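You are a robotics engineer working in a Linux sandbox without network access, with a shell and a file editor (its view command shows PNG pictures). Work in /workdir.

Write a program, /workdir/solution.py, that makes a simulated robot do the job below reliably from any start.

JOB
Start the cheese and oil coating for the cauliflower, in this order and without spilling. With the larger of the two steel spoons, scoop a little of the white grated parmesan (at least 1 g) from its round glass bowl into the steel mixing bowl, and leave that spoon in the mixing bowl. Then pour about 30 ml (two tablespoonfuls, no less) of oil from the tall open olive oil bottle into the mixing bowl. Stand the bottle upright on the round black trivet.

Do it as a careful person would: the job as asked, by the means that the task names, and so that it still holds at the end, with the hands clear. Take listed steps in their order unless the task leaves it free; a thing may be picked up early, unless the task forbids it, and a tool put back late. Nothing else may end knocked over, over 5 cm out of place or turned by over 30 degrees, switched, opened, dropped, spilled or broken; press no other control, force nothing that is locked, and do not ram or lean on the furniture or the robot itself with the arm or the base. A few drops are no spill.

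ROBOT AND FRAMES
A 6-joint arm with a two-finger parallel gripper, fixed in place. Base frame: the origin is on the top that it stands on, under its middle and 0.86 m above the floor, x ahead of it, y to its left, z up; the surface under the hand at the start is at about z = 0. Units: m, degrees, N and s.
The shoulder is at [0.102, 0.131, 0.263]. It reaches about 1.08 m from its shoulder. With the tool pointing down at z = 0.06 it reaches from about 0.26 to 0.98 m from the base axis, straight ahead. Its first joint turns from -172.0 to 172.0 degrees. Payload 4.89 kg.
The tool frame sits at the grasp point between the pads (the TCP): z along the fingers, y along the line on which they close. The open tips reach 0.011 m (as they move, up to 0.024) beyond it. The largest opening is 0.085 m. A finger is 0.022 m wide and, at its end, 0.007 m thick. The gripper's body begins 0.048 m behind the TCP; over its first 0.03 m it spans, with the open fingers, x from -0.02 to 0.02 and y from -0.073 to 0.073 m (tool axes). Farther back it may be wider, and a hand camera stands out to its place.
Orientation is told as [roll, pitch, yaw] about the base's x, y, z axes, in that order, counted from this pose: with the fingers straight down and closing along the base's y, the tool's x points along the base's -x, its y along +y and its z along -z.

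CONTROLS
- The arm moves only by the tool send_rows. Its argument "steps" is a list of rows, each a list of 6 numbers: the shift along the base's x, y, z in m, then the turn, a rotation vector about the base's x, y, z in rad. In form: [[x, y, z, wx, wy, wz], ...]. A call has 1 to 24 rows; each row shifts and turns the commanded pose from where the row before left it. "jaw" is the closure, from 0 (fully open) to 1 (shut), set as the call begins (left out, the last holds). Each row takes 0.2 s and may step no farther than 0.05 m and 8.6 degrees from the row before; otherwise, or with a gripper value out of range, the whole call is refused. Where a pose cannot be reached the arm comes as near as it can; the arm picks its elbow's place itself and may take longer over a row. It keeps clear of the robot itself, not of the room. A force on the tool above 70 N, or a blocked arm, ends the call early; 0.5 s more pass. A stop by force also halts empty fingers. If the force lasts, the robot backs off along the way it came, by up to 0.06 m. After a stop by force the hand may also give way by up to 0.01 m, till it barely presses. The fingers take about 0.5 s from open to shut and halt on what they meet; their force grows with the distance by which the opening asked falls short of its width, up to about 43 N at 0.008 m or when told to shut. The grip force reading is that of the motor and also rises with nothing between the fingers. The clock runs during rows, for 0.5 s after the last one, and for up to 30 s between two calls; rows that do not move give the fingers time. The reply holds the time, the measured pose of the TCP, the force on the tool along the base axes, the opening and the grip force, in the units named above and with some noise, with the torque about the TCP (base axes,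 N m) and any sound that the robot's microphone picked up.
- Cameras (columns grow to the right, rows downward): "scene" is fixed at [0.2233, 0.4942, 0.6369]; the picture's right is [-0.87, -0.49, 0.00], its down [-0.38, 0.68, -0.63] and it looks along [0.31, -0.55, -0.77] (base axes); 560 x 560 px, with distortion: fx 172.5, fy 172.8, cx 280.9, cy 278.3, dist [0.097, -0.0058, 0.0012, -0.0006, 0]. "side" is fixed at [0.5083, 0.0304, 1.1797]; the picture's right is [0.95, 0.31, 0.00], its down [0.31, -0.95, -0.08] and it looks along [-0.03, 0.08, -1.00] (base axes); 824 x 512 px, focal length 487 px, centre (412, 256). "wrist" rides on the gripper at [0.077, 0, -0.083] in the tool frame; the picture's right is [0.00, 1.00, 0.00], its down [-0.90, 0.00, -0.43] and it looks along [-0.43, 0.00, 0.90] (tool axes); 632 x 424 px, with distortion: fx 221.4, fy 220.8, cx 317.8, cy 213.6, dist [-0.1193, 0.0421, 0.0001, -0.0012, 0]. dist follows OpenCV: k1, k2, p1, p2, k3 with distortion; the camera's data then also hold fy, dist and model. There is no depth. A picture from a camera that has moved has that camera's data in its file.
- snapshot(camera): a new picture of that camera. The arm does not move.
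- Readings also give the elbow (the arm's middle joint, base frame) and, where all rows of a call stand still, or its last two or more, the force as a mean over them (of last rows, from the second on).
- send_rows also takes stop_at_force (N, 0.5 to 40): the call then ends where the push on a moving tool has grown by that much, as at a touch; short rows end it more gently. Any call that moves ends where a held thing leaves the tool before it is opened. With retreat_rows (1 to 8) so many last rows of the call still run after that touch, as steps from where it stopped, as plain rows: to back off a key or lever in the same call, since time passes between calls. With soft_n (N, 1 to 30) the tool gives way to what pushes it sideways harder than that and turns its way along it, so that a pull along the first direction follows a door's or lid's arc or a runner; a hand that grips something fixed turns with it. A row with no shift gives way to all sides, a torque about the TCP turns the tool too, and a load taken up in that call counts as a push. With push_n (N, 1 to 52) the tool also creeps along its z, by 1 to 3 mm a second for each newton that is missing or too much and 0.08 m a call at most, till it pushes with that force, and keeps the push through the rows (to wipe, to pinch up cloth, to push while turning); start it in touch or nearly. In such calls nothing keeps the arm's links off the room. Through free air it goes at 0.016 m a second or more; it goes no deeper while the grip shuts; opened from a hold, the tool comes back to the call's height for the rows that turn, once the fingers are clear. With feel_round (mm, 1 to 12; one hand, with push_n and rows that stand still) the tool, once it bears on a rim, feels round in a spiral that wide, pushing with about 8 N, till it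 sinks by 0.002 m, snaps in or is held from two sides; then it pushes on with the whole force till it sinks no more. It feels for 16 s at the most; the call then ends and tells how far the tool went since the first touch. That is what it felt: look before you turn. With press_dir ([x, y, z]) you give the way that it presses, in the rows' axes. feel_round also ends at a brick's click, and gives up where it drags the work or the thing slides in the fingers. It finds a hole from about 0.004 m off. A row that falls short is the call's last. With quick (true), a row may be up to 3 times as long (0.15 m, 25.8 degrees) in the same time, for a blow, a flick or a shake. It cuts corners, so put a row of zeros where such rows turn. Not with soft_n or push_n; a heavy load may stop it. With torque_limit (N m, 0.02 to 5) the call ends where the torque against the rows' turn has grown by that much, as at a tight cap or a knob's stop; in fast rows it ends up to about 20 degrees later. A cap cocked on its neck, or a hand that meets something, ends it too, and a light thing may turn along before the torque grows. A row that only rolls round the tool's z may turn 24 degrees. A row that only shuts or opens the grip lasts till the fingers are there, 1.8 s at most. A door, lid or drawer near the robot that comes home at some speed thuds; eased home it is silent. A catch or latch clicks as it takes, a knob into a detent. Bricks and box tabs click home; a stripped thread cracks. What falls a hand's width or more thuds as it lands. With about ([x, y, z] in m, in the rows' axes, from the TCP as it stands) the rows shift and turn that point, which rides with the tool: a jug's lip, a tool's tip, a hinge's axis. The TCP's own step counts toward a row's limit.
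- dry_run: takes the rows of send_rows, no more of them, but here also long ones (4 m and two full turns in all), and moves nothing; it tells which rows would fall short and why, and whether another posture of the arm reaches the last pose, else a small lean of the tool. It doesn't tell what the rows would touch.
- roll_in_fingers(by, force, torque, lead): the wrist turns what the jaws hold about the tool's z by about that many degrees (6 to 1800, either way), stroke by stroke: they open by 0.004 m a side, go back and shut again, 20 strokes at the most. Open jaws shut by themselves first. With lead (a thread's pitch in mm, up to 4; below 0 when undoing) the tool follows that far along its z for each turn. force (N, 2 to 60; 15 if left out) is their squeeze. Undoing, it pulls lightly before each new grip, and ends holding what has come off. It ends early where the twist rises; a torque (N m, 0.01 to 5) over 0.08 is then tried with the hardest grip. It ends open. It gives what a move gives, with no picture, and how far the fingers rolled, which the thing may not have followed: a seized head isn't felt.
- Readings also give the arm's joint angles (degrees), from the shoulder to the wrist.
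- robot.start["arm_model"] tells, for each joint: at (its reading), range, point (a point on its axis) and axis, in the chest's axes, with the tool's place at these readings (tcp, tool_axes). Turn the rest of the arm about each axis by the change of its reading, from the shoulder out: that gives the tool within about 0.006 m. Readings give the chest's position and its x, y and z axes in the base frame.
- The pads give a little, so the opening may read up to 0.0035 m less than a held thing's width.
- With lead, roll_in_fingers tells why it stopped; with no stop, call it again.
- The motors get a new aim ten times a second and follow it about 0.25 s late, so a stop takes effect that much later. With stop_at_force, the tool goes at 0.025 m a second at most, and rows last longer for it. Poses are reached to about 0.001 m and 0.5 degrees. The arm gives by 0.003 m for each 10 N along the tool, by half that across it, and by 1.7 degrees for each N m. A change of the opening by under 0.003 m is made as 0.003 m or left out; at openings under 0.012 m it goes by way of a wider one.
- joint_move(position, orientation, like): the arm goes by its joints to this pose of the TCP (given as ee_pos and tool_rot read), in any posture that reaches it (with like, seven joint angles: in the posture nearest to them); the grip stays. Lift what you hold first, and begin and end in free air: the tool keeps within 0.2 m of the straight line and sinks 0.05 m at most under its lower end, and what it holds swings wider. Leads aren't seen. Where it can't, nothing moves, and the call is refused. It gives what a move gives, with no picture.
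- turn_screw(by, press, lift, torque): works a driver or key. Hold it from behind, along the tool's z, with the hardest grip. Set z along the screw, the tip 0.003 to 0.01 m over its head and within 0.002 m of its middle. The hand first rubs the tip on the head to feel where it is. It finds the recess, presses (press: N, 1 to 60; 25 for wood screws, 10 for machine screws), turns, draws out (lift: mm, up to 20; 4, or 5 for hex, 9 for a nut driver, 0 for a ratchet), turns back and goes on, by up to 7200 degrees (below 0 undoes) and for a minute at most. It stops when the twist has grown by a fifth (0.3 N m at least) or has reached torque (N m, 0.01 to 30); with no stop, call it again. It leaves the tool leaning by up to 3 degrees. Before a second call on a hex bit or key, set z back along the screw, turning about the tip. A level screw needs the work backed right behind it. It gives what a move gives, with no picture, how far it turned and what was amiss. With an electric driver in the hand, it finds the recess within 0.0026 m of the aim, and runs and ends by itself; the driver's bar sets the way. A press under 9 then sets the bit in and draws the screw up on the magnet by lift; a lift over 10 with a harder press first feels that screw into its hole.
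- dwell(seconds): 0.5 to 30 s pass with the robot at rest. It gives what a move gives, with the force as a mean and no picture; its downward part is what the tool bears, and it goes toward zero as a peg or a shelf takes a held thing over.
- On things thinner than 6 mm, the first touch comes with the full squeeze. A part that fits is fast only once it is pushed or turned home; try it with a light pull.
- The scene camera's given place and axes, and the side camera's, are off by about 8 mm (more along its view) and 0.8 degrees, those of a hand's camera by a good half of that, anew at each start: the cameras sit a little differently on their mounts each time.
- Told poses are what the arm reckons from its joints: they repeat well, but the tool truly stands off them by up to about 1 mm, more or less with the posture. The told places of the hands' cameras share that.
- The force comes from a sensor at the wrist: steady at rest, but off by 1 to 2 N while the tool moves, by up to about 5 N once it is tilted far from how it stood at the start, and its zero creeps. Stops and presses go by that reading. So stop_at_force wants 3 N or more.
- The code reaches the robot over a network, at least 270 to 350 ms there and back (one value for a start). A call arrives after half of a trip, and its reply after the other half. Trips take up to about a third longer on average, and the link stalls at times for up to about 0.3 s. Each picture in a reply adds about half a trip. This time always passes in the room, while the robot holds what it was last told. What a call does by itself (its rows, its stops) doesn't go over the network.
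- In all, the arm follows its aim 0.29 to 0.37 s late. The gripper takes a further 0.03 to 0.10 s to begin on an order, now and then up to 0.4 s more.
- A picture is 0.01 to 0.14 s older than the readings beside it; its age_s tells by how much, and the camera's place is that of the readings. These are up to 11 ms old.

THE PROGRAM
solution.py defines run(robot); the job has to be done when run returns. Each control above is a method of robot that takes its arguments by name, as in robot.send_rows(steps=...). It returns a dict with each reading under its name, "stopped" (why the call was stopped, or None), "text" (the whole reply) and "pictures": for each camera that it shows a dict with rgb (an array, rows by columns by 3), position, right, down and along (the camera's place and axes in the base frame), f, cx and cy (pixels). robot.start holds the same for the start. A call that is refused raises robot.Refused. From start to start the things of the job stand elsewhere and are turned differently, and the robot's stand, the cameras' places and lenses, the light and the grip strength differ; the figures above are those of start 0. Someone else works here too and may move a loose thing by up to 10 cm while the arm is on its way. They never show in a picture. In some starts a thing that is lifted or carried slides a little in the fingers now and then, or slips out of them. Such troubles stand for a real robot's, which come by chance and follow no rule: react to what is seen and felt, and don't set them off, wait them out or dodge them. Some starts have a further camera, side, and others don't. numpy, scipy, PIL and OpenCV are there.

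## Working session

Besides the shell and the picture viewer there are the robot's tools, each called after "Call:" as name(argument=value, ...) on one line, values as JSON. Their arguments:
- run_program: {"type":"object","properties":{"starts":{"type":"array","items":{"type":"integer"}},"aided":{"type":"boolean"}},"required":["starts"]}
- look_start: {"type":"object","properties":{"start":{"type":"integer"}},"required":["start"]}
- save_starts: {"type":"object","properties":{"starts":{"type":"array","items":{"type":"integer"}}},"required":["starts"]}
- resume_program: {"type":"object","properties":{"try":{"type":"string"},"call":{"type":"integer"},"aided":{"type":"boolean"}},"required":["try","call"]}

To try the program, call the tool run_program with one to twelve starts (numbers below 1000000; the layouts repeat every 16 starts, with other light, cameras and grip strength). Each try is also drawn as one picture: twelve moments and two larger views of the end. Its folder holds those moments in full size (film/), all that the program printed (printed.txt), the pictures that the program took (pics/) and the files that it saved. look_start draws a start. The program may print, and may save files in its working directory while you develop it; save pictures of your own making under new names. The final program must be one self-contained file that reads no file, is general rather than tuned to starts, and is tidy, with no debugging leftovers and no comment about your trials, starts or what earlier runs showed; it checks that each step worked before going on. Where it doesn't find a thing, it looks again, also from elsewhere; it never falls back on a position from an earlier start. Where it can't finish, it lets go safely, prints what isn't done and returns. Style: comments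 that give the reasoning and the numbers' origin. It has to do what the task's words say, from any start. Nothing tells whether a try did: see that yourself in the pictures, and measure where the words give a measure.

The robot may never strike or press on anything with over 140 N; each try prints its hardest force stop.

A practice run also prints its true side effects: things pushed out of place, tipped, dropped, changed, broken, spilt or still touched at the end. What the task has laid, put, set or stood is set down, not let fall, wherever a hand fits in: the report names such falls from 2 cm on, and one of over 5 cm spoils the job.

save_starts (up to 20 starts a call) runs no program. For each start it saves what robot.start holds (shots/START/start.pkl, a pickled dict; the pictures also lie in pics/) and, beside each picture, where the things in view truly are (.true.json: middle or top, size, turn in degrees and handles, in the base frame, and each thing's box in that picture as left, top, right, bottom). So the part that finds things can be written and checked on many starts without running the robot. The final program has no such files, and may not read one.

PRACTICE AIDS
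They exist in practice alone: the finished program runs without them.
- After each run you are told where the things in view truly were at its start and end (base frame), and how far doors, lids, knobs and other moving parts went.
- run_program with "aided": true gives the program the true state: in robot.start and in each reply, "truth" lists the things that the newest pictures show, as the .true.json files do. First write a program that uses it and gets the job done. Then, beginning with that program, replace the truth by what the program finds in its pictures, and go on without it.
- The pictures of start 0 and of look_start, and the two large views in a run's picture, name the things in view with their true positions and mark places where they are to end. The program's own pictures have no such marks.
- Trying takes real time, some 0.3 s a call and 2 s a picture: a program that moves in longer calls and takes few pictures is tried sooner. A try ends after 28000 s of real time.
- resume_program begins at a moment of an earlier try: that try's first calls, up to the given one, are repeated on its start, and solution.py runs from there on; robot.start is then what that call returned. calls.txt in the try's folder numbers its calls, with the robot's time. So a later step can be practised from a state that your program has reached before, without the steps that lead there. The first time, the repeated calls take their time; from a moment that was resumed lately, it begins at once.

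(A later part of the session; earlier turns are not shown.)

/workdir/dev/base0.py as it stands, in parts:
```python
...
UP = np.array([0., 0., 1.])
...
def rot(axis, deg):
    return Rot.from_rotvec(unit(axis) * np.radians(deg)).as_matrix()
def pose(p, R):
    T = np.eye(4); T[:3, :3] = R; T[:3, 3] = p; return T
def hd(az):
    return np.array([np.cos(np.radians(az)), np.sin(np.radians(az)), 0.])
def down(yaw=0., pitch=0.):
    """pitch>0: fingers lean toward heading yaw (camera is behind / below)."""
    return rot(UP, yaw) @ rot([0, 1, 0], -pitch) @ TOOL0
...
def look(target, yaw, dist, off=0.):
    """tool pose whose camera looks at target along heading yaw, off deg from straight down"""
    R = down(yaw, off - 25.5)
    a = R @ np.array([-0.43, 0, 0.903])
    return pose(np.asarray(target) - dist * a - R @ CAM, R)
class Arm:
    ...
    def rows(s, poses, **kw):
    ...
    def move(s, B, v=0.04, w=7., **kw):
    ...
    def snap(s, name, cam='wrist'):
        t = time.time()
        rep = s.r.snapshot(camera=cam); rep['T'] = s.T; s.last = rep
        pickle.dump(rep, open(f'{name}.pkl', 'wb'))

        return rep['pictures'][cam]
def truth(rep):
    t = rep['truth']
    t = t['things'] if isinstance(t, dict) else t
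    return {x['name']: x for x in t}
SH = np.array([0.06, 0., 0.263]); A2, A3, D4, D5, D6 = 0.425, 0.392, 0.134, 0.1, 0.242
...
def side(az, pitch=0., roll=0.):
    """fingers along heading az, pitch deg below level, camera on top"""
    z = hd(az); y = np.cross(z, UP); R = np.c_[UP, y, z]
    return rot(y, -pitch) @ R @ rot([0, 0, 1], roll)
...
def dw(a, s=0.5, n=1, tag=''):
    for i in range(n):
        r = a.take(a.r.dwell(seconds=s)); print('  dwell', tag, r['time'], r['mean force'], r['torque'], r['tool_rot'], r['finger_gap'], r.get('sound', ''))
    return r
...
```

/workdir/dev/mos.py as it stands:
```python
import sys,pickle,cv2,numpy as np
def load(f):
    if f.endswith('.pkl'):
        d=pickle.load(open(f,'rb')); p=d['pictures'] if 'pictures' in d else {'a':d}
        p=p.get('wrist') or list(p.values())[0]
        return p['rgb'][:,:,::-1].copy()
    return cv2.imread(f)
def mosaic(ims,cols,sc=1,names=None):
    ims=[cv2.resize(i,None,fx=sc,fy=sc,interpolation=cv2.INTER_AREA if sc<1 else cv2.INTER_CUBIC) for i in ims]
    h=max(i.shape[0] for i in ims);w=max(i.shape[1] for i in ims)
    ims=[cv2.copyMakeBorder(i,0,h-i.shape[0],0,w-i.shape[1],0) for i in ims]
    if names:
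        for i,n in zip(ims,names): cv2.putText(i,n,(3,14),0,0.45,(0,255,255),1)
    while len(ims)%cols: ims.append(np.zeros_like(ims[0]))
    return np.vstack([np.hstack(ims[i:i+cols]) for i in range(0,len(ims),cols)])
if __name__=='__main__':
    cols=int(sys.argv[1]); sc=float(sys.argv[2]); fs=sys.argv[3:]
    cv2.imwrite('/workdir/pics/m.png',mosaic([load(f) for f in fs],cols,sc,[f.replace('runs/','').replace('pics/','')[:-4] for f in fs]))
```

```bash
cd /workdir; cat >> dev/base0.py <<'E'
import builtins
_L = open('log.txt', 'w')
def print(*a, **k): builtins.print(*a, file=_L, flush=True)
E
cat runs/004_start0/calls.txt | head -16 | tr '\n' ';'
cat > dev/e4.py <<'E'
def run(robot):
    a = Arm(robot); tr = truth(robot.start)
    b = np.array([0.868, -0.128, 0]); az = -15
    a.cmd = pose(b + 0.125 * UP, side(az))
    for v in (0.015, 0.015, 0.03):
        a.move(pose(b + 0.2 * UP, side(az)), v=v)
        a.snap('c'); z = truth(a.last)['olive oil bottle']['foot_top_z']; print(v, z)
        a.move(pose(b + (0.2 - z[0] + 0.001) * UP, side(az)), v=0.005)
        a.rows([a.cmd] * 3, jaw=0.0)
        a.move(pose(b + 0.125 * UP, side(az)))
        a.rows([a.cmd] * 3, jaw=1.0)
E
cat dev/base0.py dev/e4.py > solution.py
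cd runs; python3 ../dev/mos.py 4 0.75 005_start{0,4,5,6}/b1.pkl 005_start{0,4,5,6}/c2.pkl
```

```text
1 4.4 s joint_move;2 4.8 s snapshot;3 7.1 s send_rows;4 7.4 s snapshot;5 9.4 s send_rows;6 9.7 s snapshot;7 12.1 s send_rows;8 12.4 s snapshot;9 13.9 s dwell;10 15.2 s dwell;11 17.2 s send_rows;12 17.5 s snapshot;13 19.0 s dwell;14 21.9 s send_rows;15 23.2 s dwell;16 24.5 s dwell;
```

Call:
resume_program(try="004_start0", call=13, aided=true)

```text
start 0: the program ran to its end; ended at 52 s after 18 calls; force stops 0; side effects: oil bottle is still touched; picture: runs/006_start0/film.png
truly, at the start (base frame, m): spoon middle [0.63, -0.067, 0.009], turned -167.0 degrees; parmesan bowl middle [0.193, 0.34, 0.022], turned 0.0 degrees; small mixing bowl middle [0.411, -0.087, 0.039], turned -88.0 degrees; olive oil bottle middle [0.868, -0.128, 0.144], turned -15.0 degrees; trivet middle [0.65, 0.171, 0.009], turned -89.0 degrees; seasoning dish middle [0.468, 0.132, 0.012], turned -1.0 degrees; pepper dish middle [0.348, 0.138, 0.012], turned 0.0 degrees
truly, at the end (base frame, m): spoon middle [0.63, -0.067, 0.009], turned -167.0 degrees; parmesan bowl middle [0.193, 0.34, 0.022], turned 0.0 degrees; small mixing bowl middle [0.411, -0.087, 0.039], turned -88.0 degrees; olive oil bottle middle [0.868, -0.128, 0.144], turned -15.0 degrees; trivet middle [0.65, 0.171, 0.009], turned -89.0 degrees; lid middle [0.86, -0.05, 0.01], turned 0.0 degrees; teaspoon middle [0.83, 0.125, 0.007], turned 4.0 degrees; whisk middle [0.965, 0.23, 0.023], turned 92.0 degrees; pastry brush middle [1.035, 0.22, 0.006], turned 88.0 degrees
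```

View /workdir/pics/m.png

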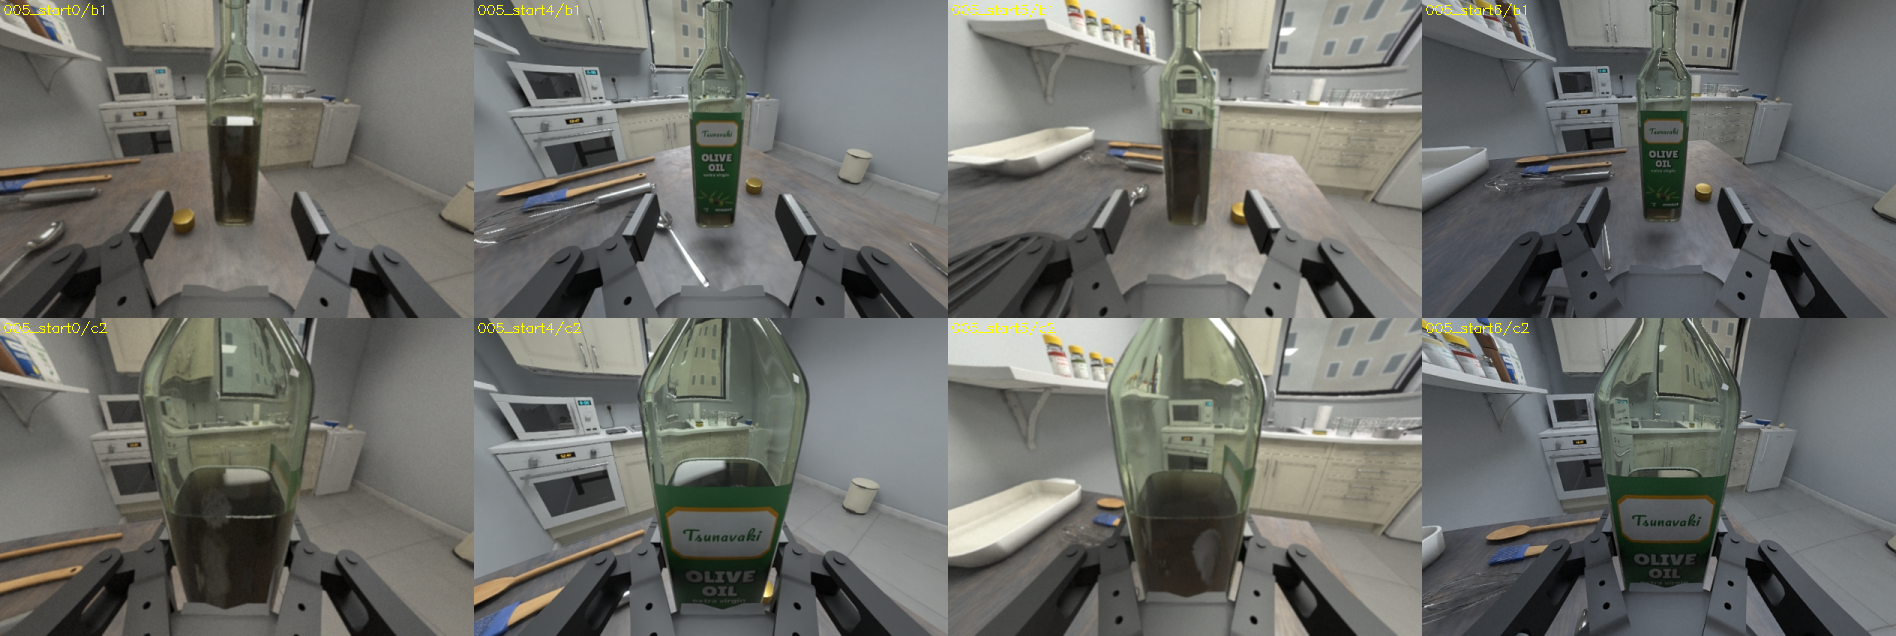

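```bash
cd /workdir; grep -v rows runs/006_start0/log.txt
```

```text
0.015 [0.018, 0.307]
0.015 [0.074, 0.363]
0.03 [0.069, 0.358]
```

```bash
cd /workdir; cat > dev/e5.py <<'E'
def run(robot):
    a = Arm(robot)
    b = np.array([0.868, -0.128, 0]); az = -15; mb = np.array([0.411, -0.087, 0])
    a.cmd = pose(b + 0.2 * UP, side(az))
    paz = -40.; L = 0.288 - 0.115
    def P(t, z=0.16):
        R = side(paz, 0, t)
        return pose(mb + z * UP - L * R[:, 0], R)
    up = pose(P(80)[:3, 3] * [1, 1, 0] + 0.25 * UP, side(paz))
    a.move(pose(b + 0.25 * UP, side(az)), v=0.01)
    a.move(up, v=0.015, w=3)
    dw(a, 1, 1, 'up'); a.snap('u0'); print(truth(a.last)['olive oil bottle'])
    a.move(P(45, 0.30), v=0.015, w=3)
    a.move(P(72, 0.20), v=0.01, w=2); a.snap('p72')
    lost = 0
    for t in np.arange(73, 95, 1.):
        a.move(P(t, 0.2 - 0.004 * min(t - 72, 10)))
        f = [dw(a, 0.5, 1, t)['mean force'][2] for i in range(3)]
        d = f[-1] - f[0]
        if d > 0.04:
            a.snap('p%d' % t); a.snap('s%d' % t, 'scene'); a.snap('t%d' % t, 'side')
            for i in range(8): f.append(dw(a, 0.5, 1, t)['mean force'][2])
            lost += f[-1] - f[0]
            if lost > 0.25: break
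    a.move(P(72, 0.20), v=0.01, w=2); dw(a, 1, 1, 'back')
    a.move(P(45, 0.30), v=0.015, w=3)
    a.move(up, v=0.015, w=3)
    dw(a, 1, 1, 'up'); a.snap('u1'); print(truth(a.last)['olive oil bottle'])
    a.snap('side', 'side')
E
cat dev/base0.py dev/e5.py > solution.py
```

```text
(no output)
```

Call:
resume_program(try="005_start0", call=14, aided=true)

```text
start 0: the program ran to its end; ended at 160 s after 97 calls; force stops 0; side effects: oil bottle is still touched; picture: runs/007_start0/film.png
truly, at the start (base frame, m): spoon middle [0.63, -0.067, 0.009], turned -167.0 degrees; parmesan bowl middle [0.193, 0.34, 0.022], turned 0.0 degrees; small mixing bowl middle [0.411, -0.087, 0.039], turned -88.0 degrees; olive oil bottle middle [0.868, -0.128, 0.144], turned -15.0 degrees; trivet middle [0.65, 0.171, 0.009], turned -89.0 degrees; seasoning dish middle [0.468, 0.132, 0.012], turned -1.0 degrees; pepper dish middle [0.348, 0.138, 0.012], turned 0.0 degrees
truly, at the end (base frame, m): spoon middle [0.63, -0.067, 0.009], turned -167.0 degrees; parmesan bowl middle [0.193, 0.34, 0.022], turned 0.0 degrees; small mixing bowl middle [0.411, -0.087, 0.039], turned -88.0 degrees; olive oil bottle middle [0.521, 0.043, 0.27], turned -40.0 degrees; trivet middle [0.65, 0.171, 0.009], turned -89.0 degrees; seasoning dish middle [0.468, 0.132, 0.012], turned -1.0 degrees; pepper dish middle [0.348, 0.138, 0.012], turned 0.0 degrees; glass oil cup middle [0.451, 0.328, 0.022], turned 0.0 degrees; garlic dish middle [0.587, 0.326, 0.012], turned -3.0 degrees; salt dish middle [0.24, 0.14, 0.012], turned -1.0 degrees; butter pat middle [0.335, 0.332, 0.016]; butter bowl middle [0.319, 0.33, 0.021], turned 0.0 degrees; teaspoon middle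 [0.83, 0.125, 0.007], turned 4.0 degrees; butter pat middle [0.307, 0.319, 0.011]; lid middle [0.86, -0.05, 0.01], turned 0.0 degrees; butter pat middle [0.311, 0.354, 0.022]
```

```bash
cd /workdir/runs/007_start0; python3 - <<'E'
import re
cur=None;out=[]
for l in open('log.txt'):
    m=re.match(r'  dwell (\S+) (\S+) \[(.*?)\] \[(.*?)\] \[(.*?)\] \S+ (.*)',l)
    if m:
        f=[float(x) for x in m[3].split(',')]
        if m[1]!=cur: cur=m[1]; print('\n',cur,m[2],'pitch',m[5].split(',')[1],'Fxy',f[:2],end=' : ')
        print(f[2],m[6],end=' ')
    elif l[0]=='{': print('\n',l)
E
ls *.pkl; python3 ../../dev/mos.py 3 1 u0.pkl u1.pkl p72.pkl $(ls p8*.pkl | tail -1) $(ls t8*.pkl | tail -1) side.pkl
```

```text
 up 34.6 pitch  89.8 Fxy [1.25, 0.88] : -1.99  
 {'name': 'olive oil bottle', 'centre': [0.52, 0.043, 0.273], 'size': [0.062, 0.062, 0.288], 'yaw': -40.0, 'tilt': 0, 'foot_top_z': [0.129, 0.417]}


 73.0 46.3 pitch  17.2 Fxy [0.94, 0.87] : -2.15  -2.19  -2.2  
 74.0 51.4 pitch  16.0 Fxy [1.25, 1.09] : -2.12  -2.13  -2.15  
 75.0 56.6 pitch  15.1 Fxy [1.51, 0.93] : -1.64  -1.61  -1.64  
 76.0 61.9 pitch  14.0 Fxy [1.76, 1.14] : -1.08  -1.12  -1.1  
 77.0 67.0 pitch  13.2 Fxy [1.6, 1.04] : -0.88  -0.9  -0.86  
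 78.0 72.2 pitch  12.0 Fxy [1.56, 0.72] : -1.15  -1.14  -1.15  
 79.0 77.4 pitch  11.0 Fxy [0.98, 0.33] : -1.17  -1.18  -1.17  
 80.0 82.5 pitch  10.0 Fxy [1.66, 0.69] : -1.56  -1.57  -1.56  
 81.0 87.8 pitch  8.9 Fxy [1.51, 0.85] : -2.06  -2.04  -2.09  
 82.0 93.0 pitch  8.2 Fxy [0.94, 0.76] : -1.59  -1.58  -1.57  
 83.0 98.2 pitch  6.9 Fxy [1.05, 0.32] : -1.95  -1.97  -1.96  
 84.0 103.3 pitch  6.0 Fxy [1.51, 1.01] : -2.28  -2.28  -2.32  
 85.0 108.7 pitch  5.2 Fxy [1.49, 0.76] : -2.0  -2.0  -1.99  
 86.0 113.8 pitch  4.1 Fxy [1.81, 0.99] : -2.28  -2.23  -2.23  -2.22  -2.2  -2.18  -2.16  -2.17  -2.16  -2.13  -2.11  
 87.0 131.0 pitch  3.1 Fxy [1.59, 1.12] : -1.62  -1.56  -1.54  -1.47  -1.46  -1.42  -1.41  -1.38  -1.39  -1.38  -1.37  
 back 150.1 pitch  18.1 Fxy [1.34, 0.83] : -1.28  
 up 158.8 pitch  89.7 Fxy [1.3, 0.33] : -1.31  
 {'name': 'olive oil bottle', 'centre': [0.521, 0.043, 0.27], 'size': [0.062, 0.062, 0.288], 'yaw': -40.0, 'tilt': 1, 'foot_top_z': [0.125, 0.414]}

p72.pkl
p86.pkl
p87.pkl
s86.pkl
s87.pkl
side.pkl
t86.pkl
t87.pkl
u0.pkl
u1.pkl
```

View /workdir/pics/m.png

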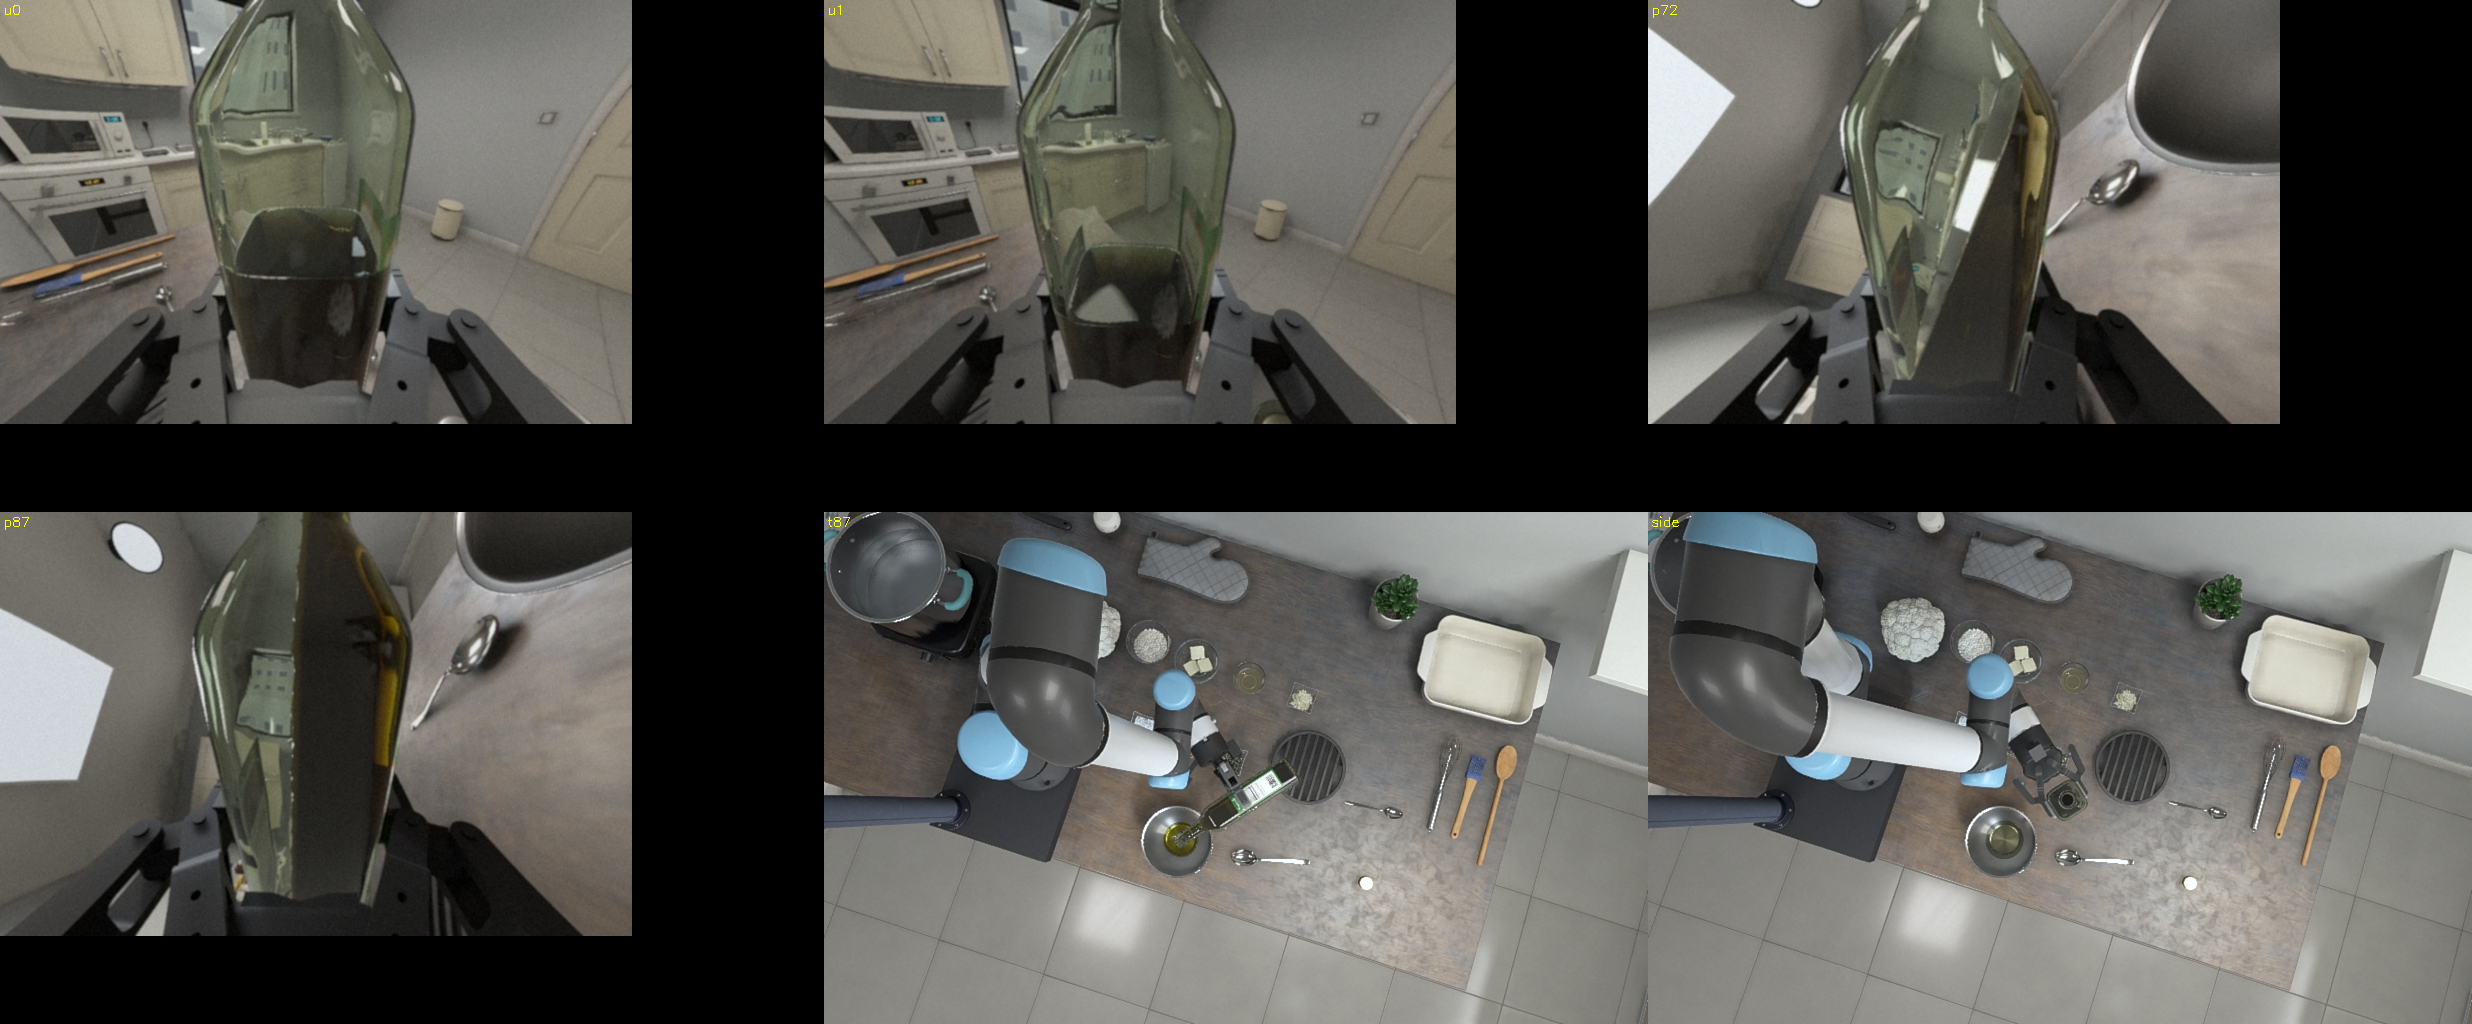

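```bash
cd /workdir/runs/007_start0; ls -l --time-style=full-iso solution.py *.pkl log.txt film.png | awk '{print $7,$9}' | sort
```

```text
00:00:00.000000000 film.png
16:42:31.750472973 solution.py
16:43:30.637088883 u0.pkl
16:43:48.139621830 p72.pkl
16:50:57.858191330 p86.pkl
16:51:15.898099801 s86.pkl
16:51:34.441919956 t86.pkl
17:00:21.008074600 p87.pkl
17:00:41.822841079 s87.pkl
17:01:00.762213366 t87.pkl
17:08:40.421739533 log.txt
17:08:40.421739533 u1.pkl
17:08:42.972086811 side.pkl
```

```bash
cd /workdir/runs; ls -l --time-style=full-iso 005_*/solution.py 005_*/c2.pkl | awk '{print $7,$9}' | sort; cd 007_start0; python3 - <<'E'
import pickle,cv2,numpy as np
def crop(f,x0,y0,x1,y1,s):
    d=pickle.load(open(f,'rb')); p=list(d['pictures'].values())[0]['rgb'][:,:,::-1]
    return cv2.resize(p[y0:y1,x0:x1],None,fx=s,fy=s,interpolation=cv2.INTER_CUBIC)
a=[crop('t86.pkl',300,270,420,390,4),crop('t87.pkl',300,270,420,390,4),crop('s87.pkl',250,200,370,320,4)]
cv2.imwrite('/workdir/pics/m.png',np.hstack(a))
E
```

```text
16:37:07.655267230 005_start5/solution.py
16:37:08.188803968 005_start4/solution.py
16:37:08.367285188 005_start6/solution.py
16:37:09.092323225 005_start0/solution.py
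16:37:50.156103787 005_start6/c2.pkl
16:37:51.152045958 005_start5/c2.pkl
16:37:52.551747474 005_start0/c2.pkl
16:37:53.729629554 005_start4/c2.pkl
```

View /workdir/pics/m.png

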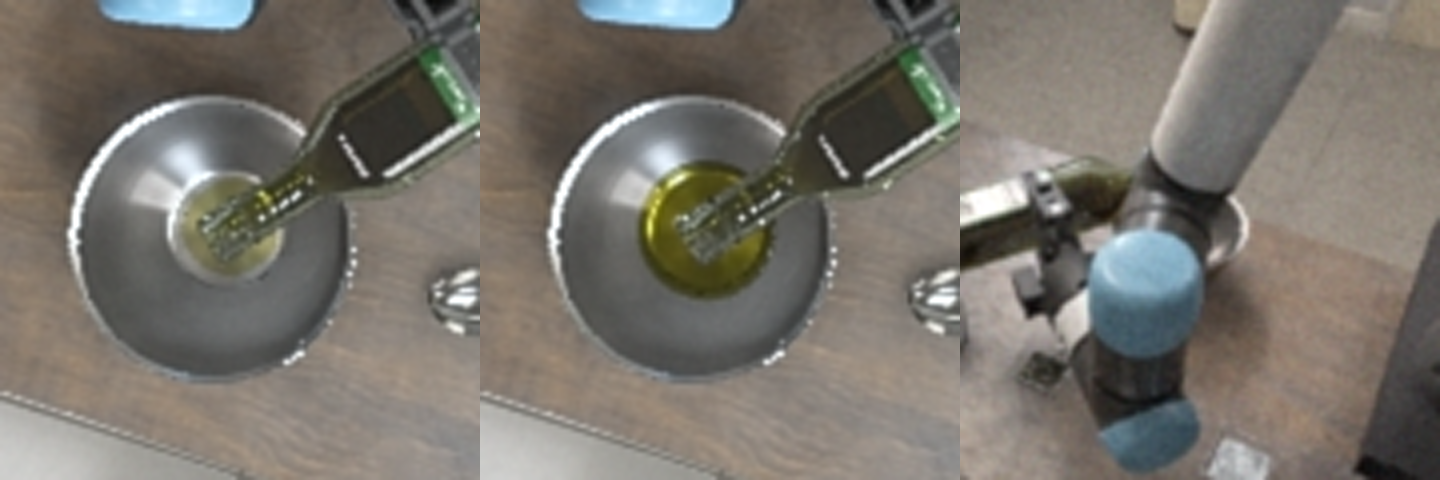

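```bash
cd /workdir
cat > dev/e6.py <<'E'
def run(robot):
    a = Arm(robot); tr = truth(robot.start)
    sp = np.array(tr['spoon']['centre']); yaw = tr['spoon']['yaw']
    a.move(look(sp, 0, 0.4)); a.snap('k0')
    a.move(look(sp, -60, 0.4, 15)); a.snap('k1')
    a.move(look(sp, -120, 0.3, 15)); a.snap('k2')
    y = yaw + 90
    a.move(look(sp, y, 0.16, 5)); a.snap('sp1')
    T = pose(sp * [1, 1, 0] - 0.03 * hd(y) + 0.10 * UP, down(y, 42)); a.move(T)
    T[2, 3] = 0.05; a.move(T); a.snap('sp2')
    T[2, 3] = 0.15; a.move(T)
    a.move(look(sp, 0, 0.3)); a.snap('k3')
    a.move(look(sp, 60, 0.3, 10)); a.snap('k4')
    a.move(look(sp, yaw + 270, 0.16, 5)); a.snap('sp3')
    a.move(look(sp, 45, 0.35))
    pb = np.array(tr['parmesan bowl']['centre'])
    a.move(look(pb, 90, 0.35)); a.snap('pb0')
    a.move(look(pb, 90, 0.17, 5)); a.snap('pb1')
    a.move(look(pb, 90, 0.25, 5))
    y = 120
    T = pose(pb * [1, 1, 0] - 0.03 * hd(y) + 0.2 * UP, down(y, 25)); a.move(T)
    T[2, 3] = 0.085; a.move(T); a.snap('pb2')
    T[2, 3] = 0.3; a.move(T)
    mb = np.array(tr['small mixing bowl']['centre'])
    a.move(look(mb, 0, 0.35)); a.snap('mb0')
    a.move(look(mb, -90, 0.35, 20)); 
    y = -100
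    T = pose(mb * [1, 1, 0] - 0.13 * hd(y) + 0.2 * UP, down(y, 35)); a.move(T)
    T[2, 3] = 0.1; a.move(T); a.snap('mb2')
E
cat dev/base0.py dev/e6.py > solution.py
```

```text
(no output)
```

Call:
run_program(starts=[0], aided=true)

```text
start 0: the program ran to its end; ended at 61 s after 34 calls; force stops 0; side effects: none; picture: runs/008_start0/film.png
truly, at the start (base frame, m): spoon middle [0.63, -0.067, 0.009], turned -167.0 degrees; parmesan bowl middle [0.193, 0.34, 0.022], turned 0.0 degrees; small mixing bowl middle [0.411, -0.087, 0.039], turned -88.0 degrees; olive oil bottle middle [0.868, -0.128, 0.144], turned -15.0 degrees; trivet middle [0.65, 0.171, 0.009], turned -89.0 degrees; seasoning dish middle [0.468, 0.132, 0.012], turned -1.0 degrees; pepper dish middle [0.348, 0.138, 0.012], turned 0.0 degrees
truly, at the end (base frame, m): spoon middle [0.63, -0.067, 0.009], turned -167.0 degrees; parmesan bowl middle [0.193, 0.34, 0.022], turned 0.0 degrees; small mixing bowl middle [0.411, -0.087, 0.039], turned -88.0 degrees; olive oil bottle middle [0.868, -0.128, 0.144], turned -15.0 degrees; trivet middle [0.65, 0.171, 0.009], turned -89.0 degrees; seasoning dish middle [0.468, 0.132, 0.012], turned -1.0 degrees; pepper dish middle [0.348, 0.138, 0.012], turned 0.0 degrees; salt dish middle [0.24, 0.14, 0.012], turned -1.0 degrees; glass oil cup middle [0.451, 0.328, 0.022], turned 0.0 degrees; butter pat middle [0.307, 0.319, 0.011]; butter pat middle [0.335, 0.332, 0.016]; butter bowl middle [0.319, 0.33, 0.021], turned 0.0 degrees; garlic dish middle [0.587, 0.326, 0.012], turned -3.0 degrees; butter pat middle [0.311, 0.354, 0.022]; teaspoon middle [0.83, 0.125, 0.007], turned 4.0 degrees; lid middle [0.86, -0.05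, 0.01], turned 0.0 degrees
truly, parts that move: dial turns from 0 (shut) to 355 (open) degrees: 0 at the start, 0 to 0 on the way, 0 at the end
```

```bash
cd /workdir; cat > dev/vis0.py <<'E'
import pickle, cv2, numpy as np, sys
from scipy.spatial.transform import Rotation as Rot
from scipy.optimize import least_squares
np.set_printoptions(precision=4, suppress=True, linewidth=160)
class View:
    mount = np.zeros(6)
    def __init__(s, pic):
        s.rgb = pic['rgb']
        s.R0 = Rot.from_matrix(np.c_[pic['right'], pic['down'], pic['along']]).as_matrix(); s.p0 = np.array(pic['position'], float)
        s.f = np.array([pic['f'], pic.get('fy', pic['f'])]); s.c = np.array([pic['cx'], pic['cy']]); s.k = np.array(pic.get('dist', np.zeros(5)), float)
    def place(s, m=None):
        m = View.mount if m is None else m
        return s.p0 + s.R0 @ m[:3], s.R0 @ Rot.from_rotvec(m[3:]).as_matrix()
    def pix(s, P):
        p, R = s.place(); q = (P - p) @ R
        z = np.maximum(q[..., 2], 1e-3); x, y = q[..., 0] / z, q[..., 1] / z; r = x * x + y * y
        k1, k2, p1, p2, k3 = s.k; g = 1 + r * (k1 + r * (k2 + r * k3))
        u = x * g + 2 * p1 * x * y + p2 * (r + 2 * x * x); v = y * g + p1 * (r + 2 * y * y) + 2 * p2 * x * y
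        return np.clip(np.stack([u, v], -1) * s.f + s.c + OFF, -1e4, 1e4)
    def sample(s, img, P):
        uv = s.pix(P).astype(np.float32)
        return cv2.remap(img, uv[..., 0], uv[..., 1], cv2.INTER_CUBIC)
OFF = 0.
def load(f):
    d = pickle.load(open(f, 'rb')); v = View(d['pictures']['wrist']); v.T = d.get('T'); v.truth = {t['name']: t for t in d.get('truth', [])}; return v
def grid(o, ex, ey, nx, ny):
    return o + np.arange(nx)[None, :, None] * ex + np.arange(ny)[:, None, None] * ey
def hand_mask(shape):
    m = np.full(shape[:2], 255, np.uint8)
    cv2.fillPoly(m, [np.array([[0, 424], [0, 370], [90, 305], [150, 290], [195, 235], [255, 235], [250, 300], [225, 360], [405, 360], [385, 300], [370, 235], [435, 235], [480, 290], [540, 305], [632, 370], [632, 424]])], 0)
    m[:3] = m[-3:] = 0; m[:, :3] = m[:, -3:] = 0
    return m
def ties(views, step=0.0015):
    out = []
    c = np.mean([v.p0 for v in views], 0); n = int(1.5 / step)
    o = np.array([c[0] - 0.75, c[1] - 0.75, 0]); G = grid(o, np.array([step, 0, 0]), np.array([0, step, 0]), n, n)
    ims = []
    for v in views:
        g = np.log(v.rgb.astype(np.float32).mean(2) + 10)
        im = v.sample(g, G); im = cv2.GaussianBlur(im, (0, 0), 1.2) - cv2.GaussianBlur(im, (0, 0), 6)
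        p, R = v.place()
        ok = (v.sample(hand_mask(g.shape), G) > 250) & (np.linalg.norm(G[..., :2] - p[:2], axis=2) < 1.3 * p[2])
        ims.append((np.tanh(im / 0.05), cv2.erode(ok.astype(np.uint8), np.ones((49, 49)))))
    h, s = 16, 10
    for i in range(len(views)):
        for j in range(i):
            (A, ma), (B, mb) = ims[i], ims[j]
            ys, xs = np.nonzero((ma & mb)[::24, ::24])
            for y, x in zip(ys * 24, xs * 24):
                if min(x, y) < h + s or max(x, y) >= n - h - s: continue
                r = cv2.matchTemplate(B[y - h - s:y + h + s + 1, x - h - s:x + h + s + 1], A[y - h:y + h + 1, x - h:x + h + 1], cv2.TM_CCOEFF_NORMED)
                _, best, _, (u, w) = cv2.minMaxLoc(r)
                if best < 0.5 or not (0 < u < 2 * s and 0 < w < 2 * s): continue
                Hm = np.array([[r[w, u + 1] + r[w, u - 1] - 2 * best, 0], [0, r[w + 1, u] + r[w - 1, u] - 2 * best]])
                Hm[0, 1] = Hm[1, 0] = (r[w + 1, u + 1] + r[w - 1, u - 1] - r[w + 1, u - 1] - r[w - 1, u + 1]) / 4
                if np.linalg.eigvalsh(Hm)[1] > -0.02: continue
                d = np.array([u - s, w - s]) - np.linalg.solve(Hm, [(r[w, u + 1] - r[w, u - 1]) / 2, (r[w + 1, u] - r[w - 1, u]) / 2])
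                P, Q = G[y, x], G[y, x] + np.r_[d * step, 0]
                (pi, Ri), (pj, Rj) = views[i].place(), views[j].place()
                out.append((i, j, (P - pi) @ Ri, (Q - pj) @ Rj))
    return out
def calibrate(views):
    for it in range(2):
        t = ties(views)
        I, J, a, b = (np.array(x) for x in zip(*t))
        def res(m):
            p, R = (np.array(x) for x in zip(*[v.place(m) for v in views]))
            def hit(k, d):
                d = np.einsum('nij,nj->ni', R[k], d); return p[k, :2] - d[:, :2] * (p[k, 2] / d[:, 2])[:, None]
            return (hit(I, a) - hit(J, b)).ravel() * 1000
        m = View.mount
        for sc in (3, 1, 0.5): m = least_squares(res, m, loss='cauchy', f_scale=sc, x_scale=0.01).x
        View.mount = m; r = np.linalg.norm(res(m).reshape(-1, 2), axis=1)
        print(len(t), 'inl', (r < 1).sum(), 'med', np.median(r), m[:3] * 1000, np.degrees(m[3:]))
E
cat > dev/t1.py <<'E'
from vis0 import *
import vis0
d='/workdir/runs/008_start0/'
V={n:load(d+n+'.pkl') for n in 'k0 k1 k2 k3 k4 sp1 sp2 sp3 pb0 pb1 pb2 mb0 mb2'.split()}
calibrate([V[n] for n in 'k0 k1 k2 k3 k4 mb0 pb0'.split()])
View.mount=np.zeros(6)
calibrate([V[n] for n in 'k0 k1 k2 k3 k4 mb0 pb0 sp1 sp3 pb1'.split()])
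def hd(a): return np.array([np.cos(np.radians(a)),np.sin(np.radians(a)),0])
UP=np.array([0,0,1.]); s=0.00025
def show(v,c,ex,ey,w,h,s=s):
    G=grid(c-w/2*ex-h/2*ey,ex*s,ey*s,int(w/s),int(h/s)); im=v.sample(v.rgb[:,:,::-1].copy(),G)
    im=np.clip(im*1.3,0,255).astype(np.uint8)
    for x in np.arange(-20,21)*0.01:
        for y in np.arange(-20,21)*0.01:
            cv2.circle(im,(int((x+w/2)/s),int((y+h/2)/s)),2 if abs(x)<1e-6 or abs(y)<1e-6 else 1,(0,0,255) if abs(x)<1e-6 or abs(y)<1e-6 else (0,255,255),-1)
    return im
c=np.array([0.63,-0.067,0]); u=hd(-167); n=np.cross(UP,u)
a=np.vstack([show(V['sp1'],c+0.01*UP,u,-n,0.22,0.06),show(V['sp3'],c+0.01*UP,u,-n,0.22,0.06),show(V['sp2'],c,u,-UP,0.22,0.07)])
pb=np.array([0.193,0.34,0]); 
b=np.vstack([show(V['pb1'],pb+0.025*UP,hd(0),hd(-90),0.12,0.11),show(V['pb2'],pb+0.02*UP,hd(30),-UP,0.12,0.08)])
mb=np.array([0.411,-0.087,0])
c=np.vstack([show(V['mb0'],mb+0.078*UP,hd(0),hd(-90),0.2,0.2,0.0005),show(V['mb2'],mb+0.04*UP,hd(-10),-UP,0.2,0.18,0.0005)])
h=min(len(a),len(b),len(c))
cv2.imwrite('/workdir/pics/m.png',np.hstack([a[:h],b[:h],c[:h]]))
print(V['sp2'].place()[0],V['pb2'].place()[0],V['mb2'].place()[0])
E
cd dev; time python3 t1.py
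```

```text
710 inl 348 med 1.029321851870157 [ 5.2189 -0.0559  2.3476] [-0.1399 -0.1091 -0.2182]
663 inl 353 med 0.9318977597455369 [5.0541 0.1036 2.3744] [-0.1196 -0.088  -0.2222]
839 inl 486 med 0.8342573267133006 [ 5.0874 -0.2554  2.4686] [-0.1692 -0.0952 -0.2342]
807 inl 451 med 0.8868829801874757 [ 5.0711 -0.265   2.4807] [-0.1692 -0.0916 -0.2485]
[0.6017 0.0697 0.0592] [0.254  0.2233 0.1253] [0.4582 0.1471 0.1226]
real	0m7.510s
user	0m6.821s
sys	0m1.121s
```

View /workdir/pics/m.png

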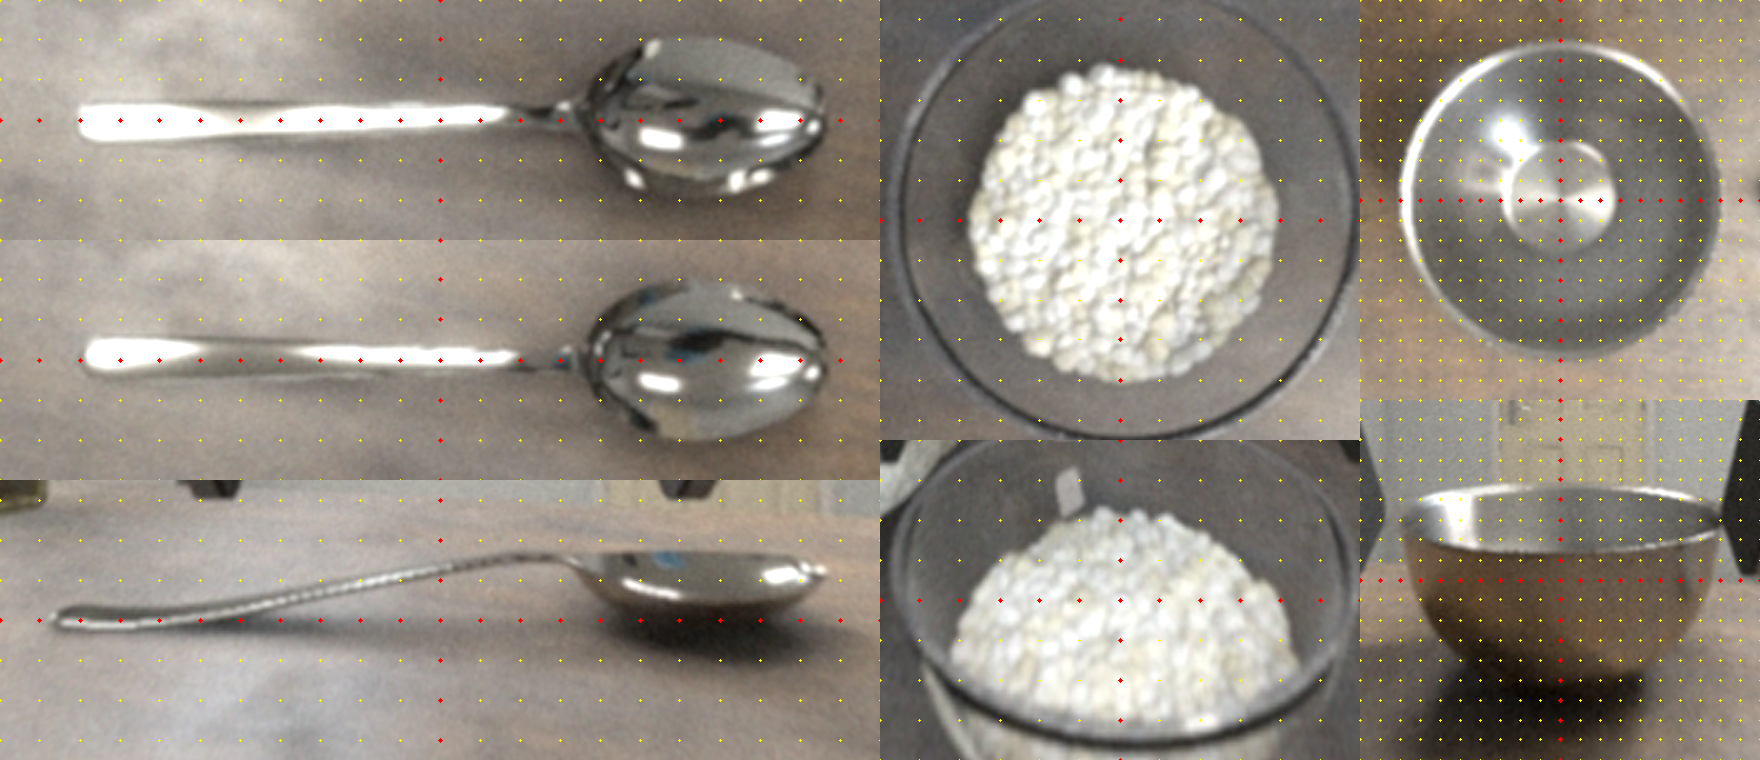

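```bash
cd /workdir
cat > dev/e7.py <<'E'
def inv(T): return np.linalg.inv(T)
def spoon_pose(tip, az, pitch=0., roll=0.):
    return pose(tip, rot(UP, az) @ rot([0, 1, 0], pitch) @ rot([1, 0, 0], roll))
def run(robot):
    a = Arm(robot); tr = truth(robot.start)
    sp = np.array(tr['spoon']['centre']) * [1, 1, 0]; yaw = tr['spoon']['yaw']
    b = 15
    R = down(yaw + 180, -b)
    tips = sp - 0.033 * hd(yaw) + UP * (0.0007 + 0.011 * np.sin(np.radians(b)))
    T = pose(tips - 0.024 * R[:, 2], R)
    a.move(pose(T[:3, 3] + 0.1 * UP, R), jaw=0.62); 
    a.move(pose(T[:3, 3] + 0.02 * UP, R)); a.move(T, v=0.005); a.snap('g0')
    a.rows([a.cmd] * 3, jaw=1.0); a.snap('g1')
    G = inv(spoon_pose(sp + 0.0945 * hd(yaw) + 0.012 * UP, yaw)) @ T
    a.move(pose(T[:3, 3] + 0.2 * UP, R), v=0.015); a.snap('g2'); print(truth(a.last)['spoon'])
    pb = np.array(tr['parmesan bowl']['centre']) * [1, 1, 0]
    az = 130
    def S(r, z, p): return spoon_pose(pb + r * hd(az) + z * UP, az, p) @ G
    a.move(S(0, 0.2, 20)); a.move(S(-0.015, 0.06, 55), v=0.02, w=5); a.snap('h0'); print(truth(a.last)['spoon'])
    a.move(S(-0.015, 0.03, 55), v=0.005)
    key = np.array([[-0.015, 0.03, 55], [-0.008, 0.012, 52], [0.006, 0.009, 42], [0.020, 0.011, 30], [0.032, 0.021, 18], [0.038, 0.036, 8], [0.036, 0.052, 0]])
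    t = np.linspace(0, len(key) - 1, 25)[1:]
    a.rows([S(*[np.interp(x, np.arange(len(key)), key[:, k]) for k in range(3)]) for x in t]); a.snap('h1')
    a.move(S(0.03, 0.08, 0), v=0.005); a.snap('h2'); a.snap('h3', 'side'); print(a.last['truth'])
E
cat dev/base0.py dev/e7.py > solution.py
```

```text
(no output)
```

Call:
run_program(starts=[0], aided=true)

```text
start 0: the program ran to its end; ended at 31 s after 17 calls; force stops 0; side effects: spoon is still touched; something was spilt; picture: runs/009_start0/film.png
truly, at the start (base frame, m): spoon middle [0.63, -0.067, 0.009], turned -167.0 degrees; parmesan bowl middle [0.193, 0.34, 0.022], turned 0.0 degrees; small mixing bowl middle [0.411, -0.087, 0.039], turned -88.0 degrees; olive oil bottle middle [0.868, -0.128, 0.144], turned -15.0 degrees; trivet middle [0.65, 0.171, 0.009], turned -89.0 degrees; seasoning dish middle [0.468, 0.132, 0.012], turned -1.0 degrees; pepper dish middle [0.348, 0.138, 0.012], turned 0.0 degrees
truly, at the end (base frame, m): spoon middle [0.237, 0.285, 0.073], turned 130.0 degrees; parmesan bowl middle [0.194, 0.34, 0.022], turned 0.0 degrees; small mixing bowl middle [0.411, -0.087, 0.039], turned -88.0 degrees; olive oil bottle middle [0.868, -0.128, 0.144], turned -15.0 degrees; trivet middle [0.65, 0.171, 0.009], turned -89.0 degrees; butter pat middle [0.307, 0.319, 0.011]; butter bowl middle [0.319, 0.33, 0.021], turned 0.0 degrees; butter pat middle [0.311, 0.354, 0.022]; butter pat middle [0.335, 0.332, 0.016]; salt dish middle [0.24, 0.14, 0.012], turned -1.0 degrees; pepper dish middle [0.348, 0.138, 0.012], turned 0.0 degrees; glass oil cup middle [0.451, 0.328, 0.022], turned 0.0 degrees; cauliflower middle [0.045, 0.326, 0.052],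 turned 0.0 degrees; seasoning dish middle [0.468, 0.132, 0.012], turned -1.0 degrees; oven glove middle [0.239, 0.571, 0.014], turned 2.0 degrees; garlic dish middle [0.587, 0.326, 0.012], turned -3.0 degrees
```

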